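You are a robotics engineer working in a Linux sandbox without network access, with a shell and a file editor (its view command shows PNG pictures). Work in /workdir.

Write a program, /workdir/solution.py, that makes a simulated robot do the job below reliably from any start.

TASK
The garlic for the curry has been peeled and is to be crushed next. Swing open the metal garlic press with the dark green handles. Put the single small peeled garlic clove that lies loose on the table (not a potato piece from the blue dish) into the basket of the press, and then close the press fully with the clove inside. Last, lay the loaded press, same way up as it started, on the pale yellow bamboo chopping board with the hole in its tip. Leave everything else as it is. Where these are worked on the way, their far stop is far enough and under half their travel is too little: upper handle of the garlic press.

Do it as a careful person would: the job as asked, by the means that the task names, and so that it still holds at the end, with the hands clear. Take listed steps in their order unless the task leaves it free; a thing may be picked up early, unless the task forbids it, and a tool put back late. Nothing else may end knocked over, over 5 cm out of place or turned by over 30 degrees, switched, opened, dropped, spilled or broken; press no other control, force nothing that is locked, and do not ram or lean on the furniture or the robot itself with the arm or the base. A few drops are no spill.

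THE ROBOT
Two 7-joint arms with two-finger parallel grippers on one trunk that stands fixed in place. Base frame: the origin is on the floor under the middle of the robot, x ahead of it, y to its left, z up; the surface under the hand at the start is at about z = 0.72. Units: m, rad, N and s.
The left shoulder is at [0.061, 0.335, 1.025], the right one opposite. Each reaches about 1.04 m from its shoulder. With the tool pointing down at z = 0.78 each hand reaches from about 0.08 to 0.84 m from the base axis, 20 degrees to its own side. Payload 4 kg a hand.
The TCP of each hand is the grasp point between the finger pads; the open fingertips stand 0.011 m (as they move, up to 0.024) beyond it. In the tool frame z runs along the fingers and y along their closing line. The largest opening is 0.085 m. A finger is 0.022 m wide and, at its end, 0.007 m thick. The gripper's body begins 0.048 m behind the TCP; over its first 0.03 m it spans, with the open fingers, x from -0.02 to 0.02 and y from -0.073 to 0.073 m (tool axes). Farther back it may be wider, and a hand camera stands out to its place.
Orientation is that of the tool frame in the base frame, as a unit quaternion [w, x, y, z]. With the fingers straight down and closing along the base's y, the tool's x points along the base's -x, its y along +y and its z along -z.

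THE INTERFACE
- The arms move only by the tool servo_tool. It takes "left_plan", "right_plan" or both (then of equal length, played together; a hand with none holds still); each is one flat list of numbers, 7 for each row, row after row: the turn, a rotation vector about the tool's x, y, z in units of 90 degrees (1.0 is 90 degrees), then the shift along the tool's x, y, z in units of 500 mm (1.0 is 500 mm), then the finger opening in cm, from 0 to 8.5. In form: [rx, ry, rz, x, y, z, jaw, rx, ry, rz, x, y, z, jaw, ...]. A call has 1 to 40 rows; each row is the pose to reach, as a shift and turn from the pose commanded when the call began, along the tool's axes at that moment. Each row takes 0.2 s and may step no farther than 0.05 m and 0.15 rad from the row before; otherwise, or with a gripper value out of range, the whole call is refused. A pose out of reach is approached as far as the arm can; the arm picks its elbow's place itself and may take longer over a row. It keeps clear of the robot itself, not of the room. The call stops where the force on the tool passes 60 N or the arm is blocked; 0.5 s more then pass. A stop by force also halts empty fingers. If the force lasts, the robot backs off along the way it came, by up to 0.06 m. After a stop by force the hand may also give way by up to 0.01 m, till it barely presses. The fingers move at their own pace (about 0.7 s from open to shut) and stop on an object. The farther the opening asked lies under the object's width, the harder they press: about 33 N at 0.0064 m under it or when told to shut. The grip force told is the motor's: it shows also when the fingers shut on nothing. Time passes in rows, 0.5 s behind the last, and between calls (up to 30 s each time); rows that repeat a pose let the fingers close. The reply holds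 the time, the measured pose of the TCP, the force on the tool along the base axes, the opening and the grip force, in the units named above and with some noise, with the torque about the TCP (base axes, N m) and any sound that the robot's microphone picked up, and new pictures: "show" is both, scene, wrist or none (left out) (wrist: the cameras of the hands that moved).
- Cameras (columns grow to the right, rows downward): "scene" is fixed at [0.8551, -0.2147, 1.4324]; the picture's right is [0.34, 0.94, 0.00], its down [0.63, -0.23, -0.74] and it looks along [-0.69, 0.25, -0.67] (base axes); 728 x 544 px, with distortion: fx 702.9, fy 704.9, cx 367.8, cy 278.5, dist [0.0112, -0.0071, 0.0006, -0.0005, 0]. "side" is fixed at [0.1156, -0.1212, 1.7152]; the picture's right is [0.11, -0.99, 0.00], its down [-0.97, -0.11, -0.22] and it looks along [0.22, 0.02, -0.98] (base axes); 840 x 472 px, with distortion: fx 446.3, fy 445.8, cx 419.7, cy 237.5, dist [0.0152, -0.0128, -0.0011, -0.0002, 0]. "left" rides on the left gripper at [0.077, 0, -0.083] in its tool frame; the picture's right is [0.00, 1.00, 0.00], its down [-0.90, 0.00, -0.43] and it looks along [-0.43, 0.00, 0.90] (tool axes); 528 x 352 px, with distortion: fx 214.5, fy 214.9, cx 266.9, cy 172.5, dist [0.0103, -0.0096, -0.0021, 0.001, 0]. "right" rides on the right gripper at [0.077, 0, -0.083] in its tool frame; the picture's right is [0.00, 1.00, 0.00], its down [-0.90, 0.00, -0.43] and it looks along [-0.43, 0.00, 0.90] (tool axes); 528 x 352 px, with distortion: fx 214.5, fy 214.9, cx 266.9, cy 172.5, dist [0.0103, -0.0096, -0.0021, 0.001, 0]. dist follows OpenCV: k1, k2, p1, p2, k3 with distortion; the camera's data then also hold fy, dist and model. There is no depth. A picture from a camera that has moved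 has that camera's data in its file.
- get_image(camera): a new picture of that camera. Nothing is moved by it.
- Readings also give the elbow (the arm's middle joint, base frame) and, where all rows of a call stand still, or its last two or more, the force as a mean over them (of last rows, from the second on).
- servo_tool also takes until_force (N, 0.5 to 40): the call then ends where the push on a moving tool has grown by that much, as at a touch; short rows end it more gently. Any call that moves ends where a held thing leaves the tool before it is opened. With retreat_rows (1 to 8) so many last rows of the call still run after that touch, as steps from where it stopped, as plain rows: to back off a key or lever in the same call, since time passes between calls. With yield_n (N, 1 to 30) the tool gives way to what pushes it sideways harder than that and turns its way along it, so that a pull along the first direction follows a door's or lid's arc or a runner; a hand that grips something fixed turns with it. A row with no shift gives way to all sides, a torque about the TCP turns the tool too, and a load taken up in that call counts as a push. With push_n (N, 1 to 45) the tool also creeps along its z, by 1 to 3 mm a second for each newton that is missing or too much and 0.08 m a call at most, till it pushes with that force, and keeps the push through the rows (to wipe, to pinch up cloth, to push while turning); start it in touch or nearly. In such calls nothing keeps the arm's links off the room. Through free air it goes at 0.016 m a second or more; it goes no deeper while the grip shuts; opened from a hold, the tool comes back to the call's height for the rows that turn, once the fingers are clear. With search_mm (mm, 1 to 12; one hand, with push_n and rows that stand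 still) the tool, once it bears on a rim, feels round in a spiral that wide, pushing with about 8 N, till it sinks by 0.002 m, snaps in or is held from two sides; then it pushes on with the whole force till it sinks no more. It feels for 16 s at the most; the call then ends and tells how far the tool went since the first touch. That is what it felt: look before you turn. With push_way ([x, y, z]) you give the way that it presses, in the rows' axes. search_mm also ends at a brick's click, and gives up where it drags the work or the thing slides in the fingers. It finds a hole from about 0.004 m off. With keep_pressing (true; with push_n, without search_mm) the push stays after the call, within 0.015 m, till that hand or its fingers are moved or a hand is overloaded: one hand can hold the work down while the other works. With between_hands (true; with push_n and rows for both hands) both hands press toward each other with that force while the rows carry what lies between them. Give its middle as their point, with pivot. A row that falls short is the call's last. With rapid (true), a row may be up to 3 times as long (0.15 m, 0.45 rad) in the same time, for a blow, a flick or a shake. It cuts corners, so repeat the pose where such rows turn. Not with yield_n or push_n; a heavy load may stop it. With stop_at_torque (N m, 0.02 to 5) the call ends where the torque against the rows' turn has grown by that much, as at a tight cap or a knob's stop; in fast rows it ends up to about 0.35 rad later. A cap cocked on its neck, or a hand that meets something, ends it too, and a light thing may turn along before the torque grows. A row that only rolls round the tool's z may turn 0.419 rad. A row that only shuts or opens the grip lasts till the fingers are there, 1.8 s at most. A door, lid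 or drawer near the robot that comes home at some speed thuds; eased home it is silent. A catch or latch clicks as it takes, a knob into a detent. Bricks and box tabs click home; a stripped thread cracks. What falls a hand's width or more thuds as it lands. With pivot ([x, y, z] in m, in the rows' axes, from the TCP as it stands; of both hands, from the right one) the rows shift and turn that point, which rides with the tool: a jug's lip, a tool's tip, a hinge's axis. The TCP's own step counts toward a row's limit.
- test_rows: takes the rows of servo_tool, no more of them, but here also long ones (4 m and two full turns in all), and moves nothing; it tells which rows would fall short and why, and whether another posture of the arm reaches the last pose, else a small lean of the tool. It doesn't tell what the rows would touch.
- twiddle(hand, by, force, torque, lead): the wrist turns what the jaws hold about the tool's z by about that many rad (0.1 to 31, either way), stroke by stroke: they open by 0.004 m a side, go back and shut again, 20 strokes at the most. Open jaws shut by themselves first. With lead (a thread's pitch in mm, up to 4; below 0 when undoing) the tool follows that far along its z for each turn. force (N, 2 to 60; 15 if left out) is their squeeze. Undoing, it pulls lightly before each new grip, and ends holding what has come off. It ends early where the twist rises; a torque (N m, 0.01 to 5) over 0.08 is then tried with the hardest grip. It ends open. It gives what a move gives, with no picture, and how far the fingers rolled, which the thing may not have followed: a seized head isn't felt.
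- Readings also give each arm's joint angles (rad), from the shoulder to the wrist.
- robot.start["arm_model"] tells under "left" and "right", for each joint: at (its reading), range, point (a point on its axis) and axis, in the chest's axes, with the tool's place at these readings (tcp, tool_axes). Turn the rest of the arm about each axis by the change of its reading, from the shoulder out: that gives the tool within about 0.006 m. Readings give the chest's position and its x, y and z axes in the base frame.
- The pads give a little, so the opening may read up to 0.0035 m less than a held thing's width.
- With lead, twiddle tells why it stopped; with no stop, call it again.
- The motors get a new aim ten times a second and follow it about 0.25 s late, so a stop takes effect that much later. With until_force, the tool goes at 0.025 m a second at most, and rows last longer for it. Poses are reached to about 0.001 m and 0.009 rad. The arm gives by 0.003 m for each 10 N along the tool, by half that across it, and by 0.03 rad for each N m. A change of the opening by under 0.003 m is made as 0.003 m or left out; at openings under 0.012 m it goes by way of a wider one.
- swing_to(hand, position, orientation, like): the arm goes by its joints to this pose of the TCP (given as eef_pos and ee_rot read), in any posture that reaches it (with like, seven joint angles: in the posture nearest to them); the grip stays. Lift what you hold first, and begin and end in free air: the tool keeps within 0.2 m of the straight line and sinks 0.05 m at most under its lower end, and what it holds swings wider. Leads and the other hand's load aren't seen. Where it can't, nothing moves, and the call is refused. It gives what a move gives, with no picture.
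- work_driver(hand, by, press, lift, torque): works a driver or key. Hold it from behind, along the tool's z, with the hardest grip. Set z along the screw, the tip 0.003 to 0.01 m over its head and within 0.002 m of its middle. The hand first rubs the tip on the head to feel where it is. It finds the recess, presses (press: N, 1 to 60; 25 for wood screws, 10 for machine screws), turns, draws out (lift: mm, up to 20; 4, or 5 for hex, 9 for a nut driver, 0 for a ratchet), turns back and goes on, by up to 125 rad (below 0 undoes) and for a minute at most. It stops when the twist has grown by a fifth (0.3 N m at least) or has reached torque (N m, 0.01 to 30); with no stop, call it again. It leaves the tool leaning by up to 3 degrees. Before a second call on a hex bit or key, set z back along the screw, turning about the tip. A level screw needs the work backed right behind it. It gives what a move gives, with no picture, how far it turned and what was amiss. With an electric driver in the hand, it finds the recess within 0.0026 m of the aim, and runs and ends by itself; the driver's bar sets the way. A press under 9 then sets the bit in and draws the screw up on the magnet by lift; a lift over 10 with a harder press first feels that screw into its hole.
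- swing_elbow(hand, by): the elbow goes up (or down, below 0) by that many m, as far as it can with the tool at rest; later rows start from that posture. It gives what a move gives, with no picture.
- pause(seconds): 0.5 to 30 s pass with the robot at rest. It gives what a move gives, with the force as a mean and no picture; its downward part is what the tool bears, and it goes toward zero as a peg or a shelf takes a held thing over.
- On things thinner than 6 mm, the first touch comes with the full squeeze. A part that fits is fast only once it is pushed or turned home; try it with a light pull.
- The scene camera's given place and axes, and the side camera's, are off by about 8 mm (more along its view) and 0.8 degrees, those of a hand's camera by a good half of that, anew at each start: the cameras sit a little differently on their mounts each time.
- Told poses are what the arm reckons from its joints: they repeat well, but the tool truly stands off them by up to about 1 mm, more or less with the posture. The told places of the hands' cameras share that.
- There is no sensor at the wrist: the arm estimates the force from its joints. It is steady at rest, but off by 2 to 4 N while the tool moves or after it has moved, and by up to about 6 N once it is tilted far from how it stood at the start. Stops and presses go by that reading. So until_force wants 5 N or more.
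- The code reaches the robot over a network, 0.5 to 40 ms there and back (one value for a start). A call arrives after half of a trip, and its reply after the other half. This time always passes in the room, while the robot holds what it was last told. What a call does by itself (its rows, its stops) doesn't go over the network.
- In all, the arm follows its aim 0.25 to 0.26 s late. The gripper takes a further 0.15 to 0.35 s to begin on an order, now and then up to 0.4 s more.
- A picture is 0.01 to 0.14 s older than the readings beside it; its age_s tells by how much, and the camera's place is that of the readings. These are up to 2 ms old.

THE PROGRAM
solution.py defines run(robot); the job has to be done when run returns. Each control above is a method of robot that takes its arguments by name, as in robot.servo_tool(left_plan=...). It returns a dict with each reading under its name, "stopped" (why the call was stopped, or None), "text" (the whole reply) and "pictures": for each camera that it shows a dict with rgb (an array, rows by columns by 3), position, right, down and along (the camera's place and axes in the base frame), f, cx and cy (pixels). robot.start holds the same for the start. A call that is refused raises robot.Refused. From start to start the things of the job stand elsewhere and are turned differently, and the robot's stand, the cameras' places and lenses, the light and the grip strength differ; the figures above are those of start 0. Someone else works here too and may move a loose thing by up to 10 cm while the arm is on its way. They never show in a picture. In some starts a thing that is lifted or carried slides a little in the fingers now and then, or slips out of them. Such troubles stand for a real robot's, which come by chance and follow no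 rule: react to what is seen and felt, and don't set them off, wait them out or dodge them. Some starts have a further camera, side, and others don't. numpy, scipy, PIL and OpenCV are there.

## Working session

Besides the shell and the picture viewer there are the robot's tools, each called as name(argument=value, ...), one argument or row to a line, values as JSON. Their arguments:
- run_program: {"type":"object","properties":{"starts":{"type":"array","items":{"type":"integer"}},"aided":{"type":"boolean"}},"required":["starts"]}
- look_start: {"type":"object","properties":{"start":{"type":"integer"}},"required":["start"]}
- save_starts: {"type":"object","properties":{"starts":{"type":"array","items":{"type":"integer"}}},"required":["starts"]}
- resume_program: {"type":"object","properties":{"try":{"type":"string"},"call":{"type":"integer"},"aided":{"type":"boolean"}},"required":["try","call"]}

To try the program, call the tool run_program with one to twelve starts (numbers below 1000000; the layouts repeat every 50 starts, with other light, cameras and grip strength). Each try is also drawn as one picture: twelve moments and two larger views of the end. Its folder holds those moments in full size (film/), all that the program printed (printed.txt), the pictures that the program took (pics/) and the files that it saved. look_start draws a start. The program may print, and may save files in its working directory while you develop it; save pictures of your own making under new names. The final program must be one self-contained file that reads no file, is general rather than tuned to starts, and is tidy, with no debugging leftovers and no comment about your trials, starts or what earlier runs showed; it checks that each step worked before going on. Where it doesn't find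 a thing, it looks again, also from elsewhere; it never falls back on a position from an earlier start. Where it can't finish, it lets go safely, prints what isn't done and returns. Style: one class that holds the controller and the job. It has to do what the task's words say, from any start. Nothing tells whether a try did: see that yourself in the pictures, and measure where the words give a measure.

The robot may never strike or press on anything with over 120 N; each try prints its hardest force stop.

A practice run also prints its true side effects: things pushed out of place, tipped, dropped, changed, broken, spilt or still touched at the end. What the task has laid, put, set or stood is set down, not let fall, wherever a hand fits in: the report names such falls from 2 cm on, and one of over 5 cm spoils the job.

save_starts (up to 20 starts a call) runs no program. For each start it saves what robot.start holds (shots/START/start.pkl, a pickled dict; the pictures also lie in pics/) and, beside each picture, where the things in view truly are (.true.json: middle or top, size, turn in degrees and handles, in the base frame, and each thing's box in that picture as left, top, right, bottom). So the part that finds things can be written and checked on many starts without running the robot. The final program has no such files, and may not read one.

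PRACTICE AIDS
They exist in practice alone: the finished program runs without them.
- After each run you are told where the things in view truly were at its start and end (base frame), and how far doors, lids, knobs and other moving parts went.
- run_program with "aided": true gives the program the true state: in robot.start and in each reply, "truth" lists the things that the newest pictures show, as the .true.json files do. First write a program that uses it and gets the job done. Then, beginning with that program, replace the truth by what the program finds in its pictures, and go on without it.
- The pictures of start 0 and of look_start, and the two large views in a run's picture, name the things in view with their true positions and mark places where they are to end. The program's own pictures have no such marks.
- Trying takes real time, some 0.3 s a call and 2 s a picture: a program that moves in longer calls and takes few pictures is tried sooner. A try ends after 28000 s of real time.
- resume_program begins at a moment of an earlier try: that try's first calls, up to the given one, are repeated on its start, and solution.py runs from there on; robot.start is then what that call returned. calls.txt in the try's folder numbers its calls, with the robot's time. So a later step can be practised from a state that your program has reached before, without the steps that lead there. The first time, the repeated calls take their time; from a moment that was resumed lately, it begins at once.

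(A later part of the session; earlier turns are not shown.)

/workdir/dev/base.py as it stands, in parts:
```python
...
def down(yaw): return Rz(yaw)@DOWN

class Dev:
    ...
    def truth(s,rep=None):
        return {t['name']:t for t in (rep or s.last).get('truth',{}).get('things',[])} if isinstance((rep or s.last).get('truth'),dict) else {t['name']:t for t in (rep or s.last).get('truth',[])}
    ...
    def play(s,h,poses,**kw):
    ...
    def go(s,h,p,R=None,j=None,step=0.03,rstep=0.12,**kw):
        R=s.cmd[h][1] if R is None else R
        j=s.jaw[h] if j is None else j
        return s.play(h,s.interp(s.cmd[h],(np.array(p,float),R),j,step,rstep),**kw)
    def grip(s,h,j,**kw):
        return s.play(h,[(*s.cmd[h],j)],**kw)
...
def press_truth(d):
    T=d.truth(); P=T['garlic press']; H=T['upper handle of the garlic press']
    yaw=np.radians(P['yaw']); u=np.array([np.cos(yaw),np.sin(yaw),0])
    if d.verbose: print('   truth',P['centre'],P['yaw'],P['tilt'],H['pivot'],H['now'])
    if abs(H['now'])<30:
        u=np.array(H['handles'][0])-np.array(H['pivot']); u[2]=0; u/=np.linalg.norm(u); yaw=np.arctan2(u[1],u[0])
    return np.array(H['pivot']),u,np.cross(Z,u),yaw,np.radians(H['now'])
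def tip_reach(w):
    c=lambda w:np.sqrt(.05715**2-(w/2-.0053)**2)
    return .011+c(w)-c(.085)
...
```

```bash
cd /workdir; cat >> dev/base.py <<'E'
def tipfork(piv,u,flip,th,eng,w=0.030,e=np.radians(45),lift=0.):
    v=np.cross(Z,u); a=u*np.cos(th)+Z*np.sin(th); n=-u*np.sin(th)+Z*np.cos(th)
    t=-u*np.cos(e)-Z*np.sin(e); y=-u*np.sin(e)+Z*np.cos(e)
    F=piv+a*0.178-n*0.004+t*eng+y*lift
    Y=y*flip; R=np.stack([np.cross(Y,t),Y,t],1)
    return F+y*w/2-t*tip_reach(w),R
E
cat > dev/e6.py <<'E'
def run(robot):
    d=Dev(robot); h='left'; d.verbose=False
    d.go('right',[0.35,-0.42,1.1])
    piv,u,v,yaw,th=press_truth(d)
    flip=1 if tipfork(piv,u,1,0,0)[1][1,0]<0 else -1
    p,R=tipfork(piv,u,flip,0,-0.06)
    d.go(h,p+Z*0.2,down(1.2),j=3.0)
    d.verbose=True
    d.go(h,p+Z*0.1,R,j=3.0)
    for i in range(4):
        old=piv
        d.go(h,*tipfork(piv,u,flip,0,-0.05))
        robot.pause(seconds=1.5); d.last=d.grip(h,3.0,show='both')
        piv,u,v,yaw,th=press_truth(d)
        if np.linalg.norm(old-piv)<.002: break
    d.verbose=False
    for e in (55,45,35):
      for lift,eng in ((0,.008),(0.002,.008),(0.002,.011),(-0.002,.008)):
        k=dict(e=np.radians(e),lift=lift)
        piv,u,v,yaw,th=press_truth(d)
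        d.go(h,*tipfork(piv,u,flip,0,-0.012,**k))
        r=d.go(h,*tipfork(piv,u,flip,0,eng,**k),step=.005); a=press_truth(d); tilt=d.truth()['garlic press']['tilt']
        d.play(h,[(*tipfork(piv,u,flip,np.radians(t),eng,**k),3.0) for t in range(1,13,1)]); b=press_truth(d)
        d.play(h,[(*tipfork(piv,u,flip,np.radians(t),eng,**k),3.0) for t in range(10,-1,-2)]+[(*tipfork(piv,u,flip,0,-0.012,**k),3.0)])
        print(e,lift,eng,'in: du %.1f th %.1f tilt %d'%((a[0]-piv)@u*1e3,np.degrees(a[4]),tilt),r['left_ft_force'],'up: du %.1f th %.1f'%((b[0]-piv)@u*1e3,np.degrees(b[4])))
E
cat dev/base.py dev/e6.py > solution.py
```

```text
(no output)
```

run_program(
  starts=[6],
  aided=true,
)

```text
start 6: the program ran to its end; ended at 99 s after 54 calls; force stops 0; side effects: none; picture: runs/009_start6/film.png
truly, at the start (base frame, m): upper handle of the garlic press middle [0.401, -0.035, 0.752], turned to -0.0 degrees (shut 0.0, open 125.0); peeled garlic clove middle [0.327, 0.118, 0.725], turned -149.0 degrees; basket of the garlic press top [0.463, -0.064, 0.726], turned 155.0 degrees; garlic press middle [0.41, -0.04, 0.738], turned 155.0 degrees; bamboo chopping board top [0.528, 0.189, 0.73], turned 90.0 degrees; peeled onion middle [0.36, 0.206, 0.749], turned 130.0 degrees; bamboo chopping board middle [0.518, 0.199, 0.725], turned 116.0 degrees; block of curry roux middle [0.412, -0.171, 0.733], turned 90.0 degrees; block of curry roux middle [0.379, -0.171, 0.733], turned 90.0 degrees; block of curry roux middle [0.412, -0.209, 0.733], turned 90.0 degrees; block of curry roux middle [0.379, -0.209, 0.733], turned 90.0 degrees; roux tray middle [0.395, -0.19, 0.73], turned 90.0 degrees; small black dish middle [0.52, -0.185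, 0.73], turned 90.0 degrees; carrot peeling middle [0.597, 0.061, 0.743], turned 91.0 degrees; carrot peeling middle [0.59, 0.052, 0.746], turned 94.0 degrees; piece of carrot middle [0.413, -0.295, 0.738], turned 109.0 degrees
truly, at the end (base frame, m): upper handle of the garlic press middle [0.401, -0.035, 0.752], turned to -0.0 degrees (shut 0.0, open 125.0); peeled garlic clove middle [0.327, 0.118, 0.725], turned -149.0 degrees; basket of the garlic press top [0.463, -0.064, 0.726], turned 155.0 degrees; garlic press middle [0.41, -0.04, 0.738], turned 155.0 degrees; bamboo chopping board top [0.528, 0.189, 0.73], turned 90.0 degrees; block of curry roux middle [0.379, -0.171, 0.733], turned 90.0 degrees; peeled onion middle [0.36, 0.206, 0.749], turned 130.0 degrees; block of curry roux middle [0.412, -0.171, 0.733], turned 90.0 degrees; roux tray middle [0.395, -0.19, 0.73], turned 90.0 degrees; block of curry roux middle [0.379, -0.209, 0.733], turned 90.0 degrees; block of curry roux middle [0.412, -0.209, 0.733], turned 90.0 degrees; rice cooker lid middle [0.475, -0.56, 0.901], turned to -0.0 degrees (shut 0.0, open 92.0); onion skin middle [0.58, 0.013, 0.751], turned 86.0 degrees; onion end middle [0.579, -0.04, 0.726], turned 110.0 degrees; carrot peeling middle [0.59, 0.052, 0.746], turned 94.0 degrees; small black dish middle [0.52, -0.185, 0.73], turned 90.0 degrees
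truly, parts that move: upper handle of the garlic press turns from 0 (shut) to 125 (open) degrees: -0 at the start, -0 to -0 on the way, -0 at the end; rice cooker lid turns from 0 (shut) to 92 (open) degrees: -0 at the start, -0 to -0 on the way, -0 at the end; rice cooker COOK key slides from 0 (shut) to 2 (open) mm: -0 at the start, -0 to -0 on the way, -0 at the end; rice cooker OFF key slides from 0 (shut) to 2 (open) mm: -0 at the start, -0 to -0 on the way, -0 at the end
left t 9.1 p [0.2819 0.0189 0.9157] err [ 0.3 -0.  -0.3] F [-2.5, 0.2, 0.7] w 0.0296 0.1 q [1.15, 0.302, -0.377, 2.508, 1.7, 0.78, -1.042]
left t 12.2 p [0.2848 0.0151 0.863 ] err [-3.3 -0.9 54.1] F [-2.1, 0.3, 1.2] w 0.0296 0.1 q [0.62, 1.21, -1.503, 2.534, 1.751, 1.946, -1.107]
left t 14.9 p [0.2849 0.0152 0.8631] err [-3.2 -0.8 54.2] F [-2.1, 0.2, 1.1] w 0.0296 0.1 q [0.62, 1.21, -1.503, 2.534, 1.751, 1.946, -1.107]
   truth [0.41, -0.04, 0.738] 155.0 0 [0.488, -0.075, 0.75] -0.0
55 0 0.008 in: du 0.0 th -0.0 tilt 0 [-2.3, -0.4, 1.1] up: du 0.0 th -0.0
55 0.002 0.008 in: du 0.0 th -0.0 tilt 0 [-2.4, -1.0, -0.6] up: du 0.0 th -0.0
55 0.002 0.011 in: du 0.0 th -0.0 tilt 0 [-2.1, -0.4, 0.3] up: du 0.0 th -0.0
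55 -0.002 0.008 in: du 0.0 th -0.0 tilt 0 [-1.5, -1.8, 0.3] up: du 0.0 th -0.0
45 0 0.008 in: du 0.0 th -0.0 tilt 0 [-2.3, 0.4, 1.1] up: du 0.0 th -0.0
45 0.002 0.008 in: du 0.0 th -0.0 tilt 0 [-3.9, -1.0, -0.1] up: du 0.0 th -0.0
45 0.002 0.011 in: du 0.0 th -0.0 tilt 0 [-3.1, -0.1, 0.5] up: du 0.0 th -0.0
45 -0.002 0.008 in: du 0.0 th -0.0 tilt 0 [-3.2, 0.4, -0.2] up: du 0.0 th -0.0
35 0 0.008 in: du 0.0 th -0.0 tilt 0 [-3.3, -0.7, -0.1] up: du 0.0 th -0.0
35 0.002 0.008 in: du 0.0 th -0.0 tilt 0 [-3.5, -1.2, 0.5] up: du 0.0 th -0.0
35 0.002 0.011 in: du 0.0 th -0.0 tilt 0 [-3.6, 0.0, -0.4] up: du 0.0 th -0.0
35 -0.002 0.008 in: du 0.0 th -0.0 tilt 0 [-3.8, -0.4, 1.0] up: du 0.0 th -0.0
```

```bash
cd /workdir; ls; ls dev runs; cat dev/base.py; cat dev/e3.py
```

```text
dev
pics
runs
shots
solution.py
start0
dev:
base.py
camvar.py
e1.py
e2.py
e3.py
e4.py
e5.py
e6.py
edge.py
fing0.py
fing1.py
fing2.py
geo.py
lay.py
meas.py
mont.py
summ.py
tile.py

runs:
003_start0
004_start0
005_start0
006_start0
007_start0
008_start0
009_start6
import numpy as np, pickle, os
from scipy.spatial.transform import Rotation as Rot

def quat_R(q): return Rot.from_quat([q[1],q[2],q[3],q[0]]).as_matrix()
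def R_quat(R):
    q=Rot.from_matrix(R).as_quat(); return [float(q[3]),float(q[0]),float(q[1]),float(q[2])]
def Rz(a): return Rot.from_rotvec([0,0,a]).as_matrix()
def Rax(ax,a): return Rot.from_rotvec(np.asarray(ax,float)*a).as_matrix()
DOWN=np.diag([-1.,1,-1])
def down(yaw): return Rz(yaw)@DOWN

class Dev:
    verbose=True
    def __init__(s,robot):
        s.r=robot; s.last=robot.start; s.log=[]
        s.cmd={h:s.pose(h) for h in('left','right')}
        s.jaw={h:min(8.5,100*s.last[h+'_gripper_width']) for h in('left','right')}
    def pose(s,h): return np.array(s.last[h+'_eef_pos']),quat_R(s.last[h+'_ee_rot'])
    def truth(s,rep=None):
        return {t['name']:t for t in (rep or s.last).get('truth',{}).get('things',[])} if isinstance((rep or s.last).get('truth'),dict) else {t['name']:t for t in (rep or s.last).get('truth',[])}
    def rows(s,h,poses):
        p0,R0=s.cmd[h]; out=[]
        for p,R,j in poses:
            out+=list(Rot.from_matrix(R0.T@R).as_rotvec()/(np.pi/2))+list(R0.T@(p-p0)/0.5)+[j]
        return [float(x) for x in out]
    def interp(s,a,b,j,step=0.03,rstep=0.12):
        (p0,R0),(p1,R1)=a,b
        rv=Rot.from_matrix(R0.T@R1).as_rotvec()
        n=max(1,int(np.ceil(max(np.linalg.norm(p1-p0)/step,np.linalg.norm(rv)/rstep))))
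        return [(p0+(p1-p0)*k/n,R0@Rot.from_rotvec(rv*k/n).as_matrix(),j) for k in range(1,n+1)]
    def play(s,h,poses,**kw):
        for i in range(0,len(poses),40):
            ch=poses[i:i+40]
            k=dict(kw)
            if i+40<len(poses): k.pop('show',None)
            s.last=s.r.servo_tool(**{h+'_plan':s.rows(h,ch)},**k)
            s.jaw[h]=ch[-1][2]
            s.cmd[h]=ch[-1][:2]
            if s.last['stopped']:
                print('STOP',s.last['stopped']); s.cmd[h]=s.pose(h); break
        p,R=s.pose(h)
        if s.verbose: print(h,'t',s.last['t'],'p',p,'err',np.round((p-poses[-1][0])*1000,1),'F',s.last[h+'_ft_force'],'w',s.last[h+'_gripper_width'],s.last[h+'_gripper_force'],'q',s.last[h+'_joint angles'])
        s.log.append(s.last)
        return s.last
    def go(s,h,p,R=None,j=None,step=0.03,rstep=0.12,**kw):
        R=s.cmd[h][1] if R is None else R
        j=s.jaw[h] if j is None else j
        return s.play(h,s.interp(s.cmd[h],(np.array(p,float),R),j,step,rstep),**kw)
    def grip(s,h,j,**kw):
        return s.play(h,[(*s.cmd[h],j)],**kw)
    def save(s): pickle.dump(s.log,open('log.pkl','wb'))
Z=np.array([0,0,1.])
def press_truth(d):
    T=d.truth(); P=T['garlic press']; H=T['upper handle of the garlic press']
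    yaw=np.radians(P['yaw']); u=np.array([np.cos(yaw),np.sin(yaw),0])
    if d.verbose: print('   truth',P['centre'],P['yaw'],P['tilt'],H['pivot'],H['now'])
    if abs(H['now'])<30:
        u=np.array(H['handles'][0])-np.array(H['pivot']); u[2]=0; u/=np.linalg.norm(u); yaw=np.arctan2(u[1],u[0])
    return np.array(H['pivot']),u,np.cross(Z,u),yaw,np.radians(H['now'])
def tip_reach(w):
    c=lambda w:np.sqrt(.05715**2-(w/2-.0053)**2)
    return .011+c(w)-c(.085)
def fork(piv,u,s,flip,th,eng,w=0.030,e=np.radians(42),r=0.15,lift=0.):
    v=np.cross(Z,u); a=u*np.cos(th)+Z*np.sin(th); n=-u*np.sin(th)+Z*np.cos(th)
    t=-s*v*np.cos(e)-Z*np.sin(e); y=np.cross(t,a); y/=np.linalg.norm(y); y*=np.sign(y@n)
    E=piv+a*r-n*0.004+v*0.011*(-np.sign(y@v))
    # keep the depth tied to the near edge
    N=piv+a*r-n*0.004+v*0.011*s
    F=N+y*((E-N)@y)+t*eng+y*lift
    Y=y*flip; R=np.stack([np.cross(Y,t),Y,t],1)
    return F+y*w/2-t*tip_reach(w),R
def tipfork(piv,u,flip,th,eng,w=0.030,e=np.radians(45),lift=0.):
    v=np.cross(Z,u); a=u*np.cos(th)+Z*np.sin(th); n=-u*np.sin(th)+Z*np.cos(th)
    t=-u*np.cos(e)-Z*np.sin(e); y=-u*np.sin(e)+Z*np.cos(e)
    F=piv+a*0.178-n*0.004+t*eng+y*lift
    Y=y*flip; R=np.stack([np.cross(Y,t),Y,t],1)
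    return F+y*w/2-t*tip_reach(w),R
def run(robot):
    d=Dev(robot); h='left'
    d.go('right',[0.35,-0.40,1.1])
    piv,u,v,yaw,th=press_truth(d)
    a=yaw
    d.go(h,piv+u*0.14+Z*0.18,down(a/2))
    d.go(h,piv+u*0.14+Z*0.12,down(a),show='both')
    piv,u,v,yaw,th=press_truth(d)
    def hand(th,al,back=0,r=0.145):
        # th handle angle; al tilt toward the handle tip at th=0
        R=Rax(v,al)@down(yaw); p=u*r+Z*0.003-R[:,2]*(0.016+back)
        M=Rax(v,-th); return piv+M@p,M@R
    al=np.radians(40)
    d.go(h,*hand(0,al,0.04),j=4.5,show='both')
    piv,u,v,yaw,th=press_truth(d)
    d.go(h,*hand(0,al,0.04),j=4.5)
    d.go(h,*hand(0,al),step=0.01,show='both')
    d.grip(h,1.5,show='both'); press_truth(d)
    d.play(h,[(*hand(np.radians(t),al),1.5) for t in range(3,46,3)],show='both'); press_truth(d)
    d.grip(h,4.0,show='both'); press_truth(d)
    d.last=robot.pause(seconds=2)
    d.grip(h,4.0,show='both'); press_truth(d)
    d.save()
```

```bash
cd /workdir; cat dev/edge.py; cat dev/geo.py; cat dev/meas.py; cat dev/summ.py; cat dev/tile.py; cat dev/mont.py
```

```text
import numpy as np, cv2
from scipy.spatial.transform import Rotation as Rot
from scipy.ndimage import map_coordinates
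from geo import project
from base import quat_R
MOUNT_P=np.array([.0768,0,-.0827]); 
MOUNT_R=np.array([[0,1.,0],[-.9026,0,-.4305],[-.4305,0,.9026]]).T
def cam(pic,p,R):
    c=dict(pic); c.update(position=p,right=R[:,0],down=R[:,1],along=R[:,2]); return c
def mount(x): return MOUNT_P+MOUNT_R@x[:3]*1e-3, MOUNT_R@Rot.from_rotvec(x[3:6]*1e-2).as_matrix()
def tip_reach(w):
    c=lambda w:np.sqrt(.05715**2-(w/2-.0053)**2)
    return .011+c(w)-c(.085)
def seg(a,b,n):
    a,b=np.array(a,float),np.array(b,float); t=np.linspace(0,1,n)[:,None]
    return a+(b-a)*t, np.tile((b-a)/np.linalg.norm(b-a),(n,1))
def finger_model(w=.085,m=np.zeros(6)):
    m=(m+np.array([-.2,0.2,0,-.5,1.8,.5]))*1e-3
    y0=w/2+m[0]; y1=w/2+.0075+m[1]; zt=tip_reach(w)+m[2]; xh=.011+m[3]; xl=-.011+m[4]; zb=zt+m[5]
    P=[];T=[];S=[]
    for s in(-1,1):
        for a,b,n in [((xh,y1-.001,zt),(xh,y0+.002,zt),8),((.007,y0,zb),(-.007,y0,zb),10),((xl,y0,zt-.006),(xl,y0,zt-.032),14),((xh,y1,zt-.008),(xh,y1,zt-.001),8)]:
            p,t=seg(a,b,n); P.append(p*[1,s,1]); T.append(t*[1,s,1]); S.append(np.full(n,-s))
    return np.vstack(P),np.vstack(T),np.concatenate(S)
def normals(c,P,T,S):
    uv=project(c,P); d=project(c,P+T*1e-4)-uv; d/=np.linalg.norm(d,axis=-1,keepdims=True)+1e-12
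    return uv,np.stack([d[...,1],-d[...,0]],-1)*S[...,None]
def samp(I,uv): return map_coordinates(I,[uv[...,1],uv[...,0]],order=1,mode='nearest')
def find_edges(I,uv,n,reach):
    s=np.arange(-reach,reach+.01,.25)
    pts=uv[:,None]+n[:,None]*s[None,:,None]
    g=samp(I,pts+n[:,None]*.75)-samp(I,pts-n[:,None]*.75)
    k=g.argmax(1); top=g[np.arange(len(g)),k]
    w=np.clip(g-.6*top[:,None],0,None)*(np.abs(s[None]-s[k][:,None])<2)
    off=(w*s).sum(1)/(w.sum(1)+1e-9)
    return off,top*((k>0)&(k<len(s)-1))
def calibrate(pic,I,w=.085,m=np.zeros(6),dbg=False):
    from scipy.optimize import least_squares
    P,T,S=finger_model(w,m)
    c0=cam(pic,*mount(np.zeros(6))); _,n=normals(c0,P,T,S)
    g=np.stack(np.meshgrid(np.arange(-10,10.1,1),np.arange(-10,10.1,1),np.arange(-18,18.1,2),indexing='ij'),-1).reshape(-1,3)
    uv=project(c0,P[None]-(g@MOUNT_R.T*1e-3)[:,None])
    sc=np.clip(samp(I,uv+2*n)-samp(I,uv-2*n),-20,60).mean(1)
    x=np.r_[g[sc.argmax()],0,0,0]
    for reach in(3,2,2):
        uv,n=normals(cam(pic,*mount(x)),P,T,S); off,st=find_edges(I,uv,n,reach)
        tgt=uv+n*off[:,None]; wt=np.clip(st/25,0,1)
        soft=lambda r:r/(1+r*r)**.3
        f=lambda x:np.r_[wt*soft(((project(cam(pic,*mount(x)),P)-tgt)*n).sum(1)/.5)*.5,x[:3]/5,x[3:]/.5]
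        x=least_squares(f,x).x
    r=((project(cam(pic,*mount(x)),P)-tgt)*n).sum(1)
    return x,r,wt,tgt,n
def red(pic):
    a=pic['rgb'].astype('f4'); return cv2.GaussianBlur(a[...,0]+.7*(a[...,0]-a[...,2]),(0,0),.7)
import numpy as np, cv2
def project(pic,P):
    P=np.asarray(P,float); d=P-pic['position']
    z=d@pic['along']; x=d@pic['right']/z; y=d@pic['down']/z
    k1,k2,p1,p2,k3=pic.get('dist',np.zeros(5)); r2=x*x+y*y
    g=1+k1*r2+k2*r2*r2+k3*r2**3
    xd=x*g+2*p1*x*y+p2*(r2+2*x*x); yd=y*g+p1*(r2+2*y*y)+2*p2*x*y
    uv=np.stack([pic['f']*xd+pic['cx'],pic.get('fy',pic['f'])*yd+pic['cy']],-1)
    uv[(z<=0)|(r2>4)]=-1000
    return uv
def ortho(pic,x0,x1,y0,y1,z,res):
    xs=np.arange(x1,x0,-res); ys=np.arange(y1,y0,-res)
    X,Y=np.meshgrid(xs,ys,indexing='ij')
    uv=project(pic,np.stack([X,Y,np.full_like(X,z)],-1)).astype(np.float32)
    return cv2.remap(pic['rgb'],uv[...,0],uv[...,1],cv2.INTER_LINEAR)
import sys; sys.path.insert(0,'dev')
from edge import *; import pickle
np.set_printoptions(precision=2,suppress=True,linewidth=200)
def views(run,h='left'):
    L=pickle.load(open(f'runs/{run}/log.pkl','rb')); out=[]
    for s in L:
        if h in s.get('pictures',{}): out.append(s)
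    return out
def calib(vs,h='left'):
    X=[calibrate(s['pictures'][h],red(s['pictures'][h]),s[h+'_gripper_width'])[0] for s in vs if s[h+'_gripper_width']>.08]
    print(np.array(X)); return np.median(X,0)
def world(s,x,h='left'):
    p=s['pictures'][h]; Rt=np.stack([p['right'],p['down'],p['along']],1)@MOUNT_R.T
    mp,mR=mount(x); return cam(p,np.array(s[h+'_eef_pos'])+Rt@mp,Rt@mR)
def frame(s):
    T={t['name']:t for t in s['truth']}; H=T['upper handle of the garlic press']; o=np.array(H['pivot']); o[2]=.72
    u=np.array(H['handles'][0])-o; u[2]=0; u/=np.linalg.norm(u)
    if abs(H['now'])>5: a=np.radians(T['garlic press']['yaw']); u=np.array([np.cos(a),np.sin(a),0])
    return o,u,np.cross([0,0,1],u)
def rect(c,o,a,b,ar,br,k=7):
    A,B=np.meshgrid(np.arange(ar[0],ar[1],1/k),np.arange(br[1],br[0],-1/k))
    uv=project(c,o+A[...,None]*a*1e-3+B[...,None]*b*1e-3).astype('f4')
    im=cv2.remap(c['rgb'],uv[...,0],uv[...,1],cv2.INTER_CUBIC)[...,::-1].copy()
    for i in range(-200,200,10):
        for j in range(-200,200,10):
            q=(int((i-ar[0])*k),int((br[1]-j)*k)); cv2.circle(im,q,1 if i%50 or j else 3,(0,255,0),-1)
    return im
if __name__=='__main__':
    Z=np.array([0,0,1.]); ims=[]
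    vs=views('003_start0'); x=calib(vs)
    for i in (1,2,3):
        o,u,v=frame(vs[i]); ims.append(rect(world(vs[i],x),o+Z*.039,u,v,(-20,190),(-22,22)))
    vs=views('004_start0'); x=calib(vs)
    for i in (0,1):
        o,u,v=frame(vs[i]); ims.append(rect(world(vs[i],x),o+v*.012,u,Z,(-20,190),(-5,48)))
    cv2.imwrite('/tmp/t.png',np.vstack(ims))
import pickle,json,glob,os,sys
import numpy as np
def truth(n):
    d={}
    for f in glob.glob(f'shots/{n}/pics/*.true.json'):
        for t in json.load(open(f))['things']:
            d.setdefault(t['name'],t)
    return d
if __name__=='__main__':
  for n in sorted(int(x) for x in os.listdir('shots')):
    s=pickle.load(open(f'shots/{n}/start.pkl','rb'))
    d=truth(n)
    g=lambda k,*a:[d[k].get(x) for x in a] if k in d else None
    print(n,list(s['pictures']),s['left_eef_pos'],s['right_eef_pos'],s['chest position'])
    print('   P',g('garlic press','centre','yaw','size'),'B',g('basket of the garlic press','top','size'),'H',g('upper handle of the garlic press','shut_open'))
    print('   C',g('peeled garlic clove','centre','yaw','size','tilt'),'Bd',g('bamboo chopping board','top','yaw','size'))
import sys,cv2,numpy as np
# tile.py cols scale files...
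cols=int(sys.argv[1]); sc=float(sys.argv[2]); ims=[]
for f in sys.argv[3:]:
    crop=None
    if ':' in f: f,c=f.split(':'); crop=[int(x) for x in c.split(',')]
    im=cv2.imread(f)
    if crop: im=im[crop[1]:crop[3],crop[0]:crop[2]]
    im=cv2.resize(im,None,fx=sc,fy=sc,interpolation=cv2.INTER_CUBIC)
    cv2.putText(im,'/'.join(f.split('/')[-3:]).replace('/pics',''),(5,16),0,0.5,(0,255,0),1); ims.append(im)
h=max(i.shape[0] for i in ims); w=max(i.shape[1] for i in ims)
ims=[cv2.copyMakeBorder(i,0,h-i.shape[0],0,w-i.shape[1],0) for i in ims]
while len(ims)%cols: ims.append(ims[0]*0)
cv2.imwrite('/tmp/t.png',np.vstack([np.hstack(ims[i:i+cols]) for i in range(0,len(ims),cols)]))
import pickle,sys,cv2,numpy as np
cam=sys.argv[1]; ns=[int(x) for x in sys.argv[3:]]; cols=int(sys.argv[2])
ims=[]
for n in ns:
    s=pickle.load(open(f'shots/{n}/start.pkl','rb'))
    im=s['pictures'][cam]['rgb'][...,::-1].copy()
    cv2.putText(im,str(n),(5,25),0,0.9,(0,255,0),2); ims.append(im)
h=max(i.shape[0] for i in ims); w=max(i.shape[1] for i in ims)
ims=[cv2.copyMakeBorder(i,0,h-i.shape[0],0,w-i.shape[1],0) for i in ims]
while len(ims)%cols: ims.append(ims[0]*0)
cv2.imwrite('/tmp/m.png',np.vstack([np.hstack(ims[i:i+cols]) for i in range(0,len(ims),cols)]))
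```

View /workdir/start0/pics/000_scene.png

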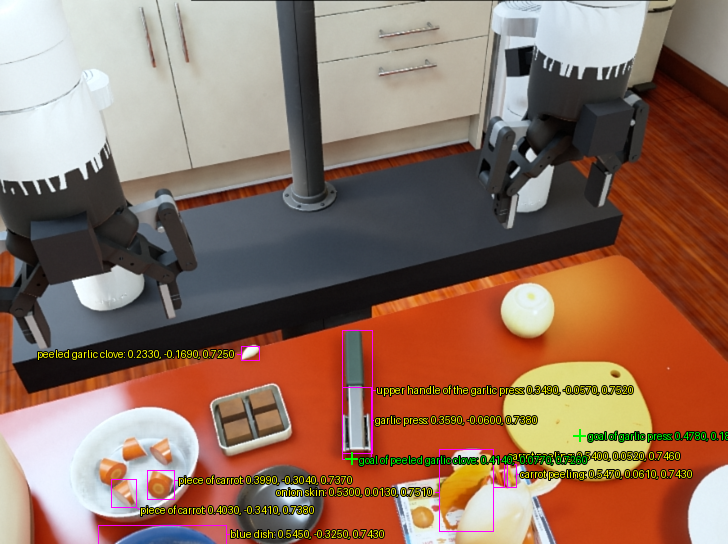

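```bash
cd /workdir; ls runs/*/pics | head -80; cat dev/lay.py; python3 -c "
import pickle
s=pickle.load(open('shots/0/start.pkl','rb'))
import pprint
pprint.pprint(s['arm_model'],width=200,compact=True)
"
```

```text
runs/003_start0/pics:
000_left.json
000_left.png
000_right.json
000_right.png
000_scene.json
000_scene.png
000_side.json
000_side.png
002_left.json
002_left.png
002_scene.json
002_scene.png
003_left.json
003_left.png
004_left.json
004_left.png
005_left.json
005_left.png
007_left.json
007_left.png
008_left.json
008_left.png

runs/004_start0/pics:
000_left.json
000_left.png
000_right.json
000_right.png
000_scene.json
000_scene.png
000_side.json
000_side.png
006_left.json
006_left.png
006_scene.json
006_scene.png
007_left.json
007_left.png
012_left.json
012_left.png
012_scene.json
012_scene.png

runs/005_start0/pics:
000_left.json
000_left.png
000_right.json
000_right.png
000_scene.json
000_scene.png
000_side.json
000_side.png
003_left.json
003_left.png
003_scene.json
003_scene.png
004_left.json
004_left.png
004_scene.json
004_scene.png
006_left.json
006_left.png
006_scene.json
006_scene.png
007_left.json
007_left.png
007_scene.json
007_scene.png
008_left.json
008_left.png
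008_scene.json
008_scene.png
009_left.json
009_left.png
009_scene.json
009_scene.png
011_left.json
011_left.png
011_scene.json
import sys; sys.path.insert(0,'dev')
from geo import *; from summ import truth; import pickle
ims=[]
for n in range(40):
    s=pickle.load(open(f'shots/{n}/start.pkl','rb')); T=truth(n); b=np.array(T['bamboo chopping board']['top'])
    res=0.002
    im=ortho(s['pictures']['side'],b[0]-0.32,b[0]+0.18,b[1]-0.5,b[1]+0.14,0.73,res)[...,::-1].copy()
    px=lambda p:(int((b[1]+0.14-p[1])/res),int((b[0]+0.18-p[0])/res))
    P=T['garlic press']; a=np.radians(P['yaw']); u=np.array([np.cos(a),np.sin(a),0]); c=np.array(P['centre'])
    cv2.arrowedLine(im,px(c-u*0.092),px(c+u*0.092),(255,255,0),1)
    cv2.circle(im,px(T['peeled garlic clove']['centre']),9,(255,255,0),1)
    cv2.putText(im,str(n),(5,20),0,0.7,(0,255,0),2)
    ims.append(im[:250,:320])
ims+= [ims[0]*0]*2
cv2.imwrite('/tmp/m.png',np.vstack([np.hstack(ims[i:i+6]) for i in range(0,42,6)]))
{'left': {'at': [0.22951, 0.3749, -0.44262, 1.39766, 0.15952, 1.40551, 2.46859],
          'axis': [[0.0, 0.0, -1.0], [0.2275, 0.9738, 0.0], [0.3566, -0.0833, 0.9306], [0.5936, 0.7893, -0.1568], [0.7721, -0.6136, -0.1657], [0.6222, 0.7829, -0.0001], [-0.0009, 0.0006, -1.0]],
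          'point': [[0.06, 0.33, -0.1284], [0.0612, 0.3352, 0.0], [0.1377, 0.3239, 0.1958], [0.2089, 0.3014, 0.3925], [0.3661, 0.1684, 0.359], [0.4477, 0.1033, 0.3415], [0.4475, 0.1033, 0.174]],
          'range': [[-3.05433, 3.05433], [-2.19911, 2.19911], [-3.05433, 3.05433], [0.03491, 2.53073], [-3.05433, 3.05433], [-2.04204, 2.04204], [-3.05433, 3.05433]],
          'slides': [False, False, False, False, False, False, False],
          'tcp': [0.4473, 0.1033, 0.032],
          'tool_axes': [[-1.0, -0.0015, 0.0009], [-0.0015, 1.0, 0.0006], [-0.0009, 0.0006, -1.0]]},
 'right': {'at': [-0.73304, 0.56601, -1.3912, 1.52524, 0.55676, 1.51303, 2.48011],
           'axis': [[0.0, 0.0, 1.0], [0.6691, 0.7432, 0.0], [-0.3986, 0.3589, -0.844], [-0.4976, 0.6885, 0.5277], [-0.7878, -0.6133, 0.0573], [-0.6143, 0.7891, 0.0002], [-0.0003, -0.0004, 1.0]],
           'point': [[0.06, -0.33, -0.1284], [0.0564, -0.334, 0.0], [0.136, -0.4142, 0.1776], [0.2167, -0.4853, 0.3585], [0.3777, -0.3531, 0.3499], [0.461, -0.288, 0.3438], [0.461, -0.2878, 0.1764]],
           'range': [[-3.05433, 3.05433], [-2.19911, 2.19911], [-3.05433, 3.05433], [0.03491, 2.53073], [-3.05433, 3.05433], [-2.04204, 2.04204], [-3.05433, 3.05433]],
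           'slides': [False, False, False, False, False, False, False],
           'tcp': [0.461, -0.2877, 0.0343],
           'tool_axes': [[-1.0, 0.0, -0.0003], [0.0, 1.0, 0.0004], [0.0003, 0.0004, -1.0]]}}
```

```bash
cd /workdir; cat > dev/ik1.py <<'E'
import numpy as np
S=np.array([.061,.335,1.025]); L1,L2,L3=.4208,.3143,.31
Z=np.array([0,0,1.])
def segd(a,b,c):  # horizontal distance of segment a-b to vertical line at c
    a,b=a[...,:2],b[...,:2]; d=b-a; t=np.clip(((c-a)*d).sum(-1)/((d*d).sum(-1)+1e-9),0,1)
    return np.linalg.norm(a+d*t[...,None]-c,axis=-1)
def ev(px,py,yaw,al,r,top=125,sw=np.radians(np.arange(-50,51,10))):
    u=np.array([np.cos(yaw),np.sin(yaw),0]); th=np.radians(np.linspace(0,top,9))[:,None]
    T=np.array([px,py,.75])+r*(u*np.cos(th)+Z*np.sin(th)); b=al-th; back=u*np.sin(b)+Z*np.cos(b)
    W=T+back*(L3+.015); d=W-S; D=np.linalg.norm(d,axis=-1,keepdims=True); n=d/D
    if D.max()>.72 or D.min()<.27: return None
    a=(L1**2-L2**2+D**2)/(2*D); h=np.sqrt(L1**2-a*a)
    up=Z-n*n[:,2:]; up/=np.linalg.norm(up,axis=-1,keepdims=True); sd=np.cross(n,up)
    E=S+(n*a)[:,None]+h[:,None]*(up[:,None]*np.cos(sw)[None,:,None]+sd[:,None]*np.sin(sw)[None,:,None])
    f=(W[:,None]-E)/L2; q6=np.degrees(np.arccos(np.clip(-(f*back[:,None]).sum(-1),-1,1)))
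    clear=min(segd(T,W,np.array([.06,-.33])).min()-.1,segd(T,W,np.array([-.03,0])).min()-.08,segd(T,W,np.array([.06,.33])).min()-.1)
    return q6[:,len(sw)//2].max(),q6.min(1).max(),q6.min(),D.min(),D.max(),clear,W[0],W[-1]
if __name__=='__main__':
  for al,r in((45,.10),(55,.10),(55,.145)):
    print('al',al,'r',r)
    for cx,cy in((.30,-.02),(.35,-.02),(.35,.03),(.40,-.02),(.40,.03),(.45,0),(.45,.05)):
        row=[]
        for yaw in range(0,360,15):
            y=np.radians(yaw); e=ev(cx-.086*np.cos(y),cy-.086*np.sin(y),y,np.radians(al),r)
            if e and e[1]<112 and e[5]>0: row.append(f'{yaw}:{e[0]:.0f}/{e[1]:.0f}/D{e[3]:.2f}-{e[4]:.2f}/c{e[5]:.2f}')
        print(' ',cx,cy,' '.join(row))
E
python3 dev/ik1.py
```

```text
al 45 r 0.1
  0.3 -0.02 15:95/74/D0.42-0.56/c0.02 30:108/94/D0.44-0.62/c0.05 210:117/105/D0.44-0.67/c0.09 225:102/84/D0.44-0.58/c0.05 240:89/73/D0.40-0.58/c0.05 255:88/85/D0.33-0.62/c0.09
  0.35 -0.02 15:92/76/D0.43-0.60/c0.04 30:105/88/D0.47-0.61/c0.02 225:108/93/D0.47-0.63/c0.08 240:94/73/D0.45-0.59/c0.10 255:89/86/D0.38-0.63/c0.14 270:99/97/D0.29-0.67/c0.19
  0.35 0.03 30:99/81/D0.43-0.57/c0.07 225:110/97/D0.44-0.63/c0.12 240:97/77/D0.42-0.55/c0.12 255:85/77/D0.37-0.59/c0.16 270:89/87/D0.29-0.62/c0.19
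  0.4 -0.02 15:89/85/D0.44-0.65/c0.05 225:115/103/D0.51-0.68/c0.12 240:99/79/D0.49-0.61/c0.14 255:91/87/D0.43-0.65/c0.19 270:103/101/D0.34-0.69/c0.24
  0.4 0.03 15:87/83/D0.39-0.62/c0.00 30:97/75/D0.45-0.58/c0.04 225:118/107/D0.47-0.68/c0.15 240:102/84/D0.46-0.59/c0.16 255:89/78/D0.42-0.61/c0.20 270:93/90/D0.34-0.65/c0.24
  0.45 0 15:98/95/D0.43-0.68/c0.04 240:106/89/D0.52-0.64/c0.19 255:92/86/D0.47-0.66/c0.24 270:104/102/D0.39-0.70/c0.29
  0.45 0.05 30:92/79/D0.45-0.62/c0.05 240:109/94/D0.50-0.65/c0.22 255:95/77/D0.46-0.62/c0.26 270:94/90/D0.39-0.66/c0.29 285:104/103/D0.31-0.69/c0.20
al 55 r 0.1
  0.3 -0.02 15:87/76/D0.43-0.59/c0.02 30:100/87/D0.45-0.60/c0.05 210:108/97/D0.44-0.65/c0.07 225:94/77/D0.44-0.56/c0.02 240:90/83/D0.40-0.61/c0.02 255:100/97/D0.33-0.65/c0.07
  0.35 -0.02 15:92/86/D0.44-0.63/c0.04 30:97/81/D0.47-0.59/c0.02 210:117/110/D0.46-0.69/c0.08 225:100/86/D0.48-0.61/c0.04 240:90/82/D0.45-0.62/c0.06 255:102/98/D0.38-0.67/c0.12
  0.35 0.03 30:91/74/D0.43-0.56/c0.07 210:118/111/D0.42-0.69/c0.10 225:102/89/D0.44-0.61/c0.09 240:89/73/D0.43-0.57/c0.09 255:93/87/D0.37-0.62/c0.14 270:103/100/D0.30-0.66/c0.19
  0.4 -0.02 15:102/97/D0.44-0.68/c0.05 225:107/96/D0.51-0.66/c0.08 240:91/82/D0.49-0.64/c0.11 255:104/100/D0.43-0.69/c0.17
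  0.4 0.03 15:99/95/D0.39-0.66/c0.00 30:89/79/D0.45-0.61/c0.04 225:109/99/D0.47-0.66/c0.12 240:94/77/D0.47-0.59/c0.13 255:94/88/D0.42-0.64/c0.18 270:106/103/D0.35-0.68/c0.24
  0.45 0 15:113/110/D0.43-0.72/c0.05 30:96/89/D0.50-0.67/c0.01 225:117/110/D0.53-0.71/c0.13 240:98/82/D0.52-0.64/c0.16 255:103/98/D0.47-0.69/c0.22
  0.45 0.05 15:109/107/D0.38-0.70/c0.00 30:96/89/D0.46-0.65/c0.06 60:116/108/D0.49-0.70/c0.07 240:101/87/D0.50-0.63/c0.19 255:93/86/D0.47-0.65/c0.24 270:107/104/D0.40-0.69/c0.29
al 55 r 0.145
  0.3 -0.02 15:92/84/D0.44-0.62/c0.02 30:105/92/D0.46-0.62/c0.05 210:114/104/D0.45-0.66/c0.05 255:110/107/D0.35-0.69/c0.06
  0.35 -0.02 15:100/95/D0.45-0.67/c0.04 30:102/87/D0.49-0.61/c0.02 225:105/91/D0.49-0.63/c0.00 240:96/91/D0.46-0.66/c0.03 255:112/109/D0.39-0.71/c0.11
  0.35 0.03 30:96/80/D0.45-0.59/c0.07 225:107/95/D0.45-0.63/c0.04 240:94/81/D0.44-0.61/c0.05 255:100/96/D0.39-0.66/c0.11 270:113/111/D0.31-0.70/c0.19
  0.4 -0.02 15:111/109/D0.45-0.71/c0.05 225:112/102/D0.52-0.68/c0.04 240:97/90/D0.50-0.67/c0.08
  0.4 0.03 15:108/105/D0.40-0.70/c0.00 30:94/87/D0.47-0.64/c0.04 225:115/105/D0.48-0.68/c0.07 240:99/82/D0.48-0.62/c0.09 255:102/98/D0.43-0.68/c0.16
  0.45 0 240:102/87/D0.54-0.66/c0.13
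  0.45 0.05 30:103/99/D0.47-0.69/c0.04 240:106/93/D0.51-0.64/c0.15 255:101/95/D0.48-0.68/c0.21
```

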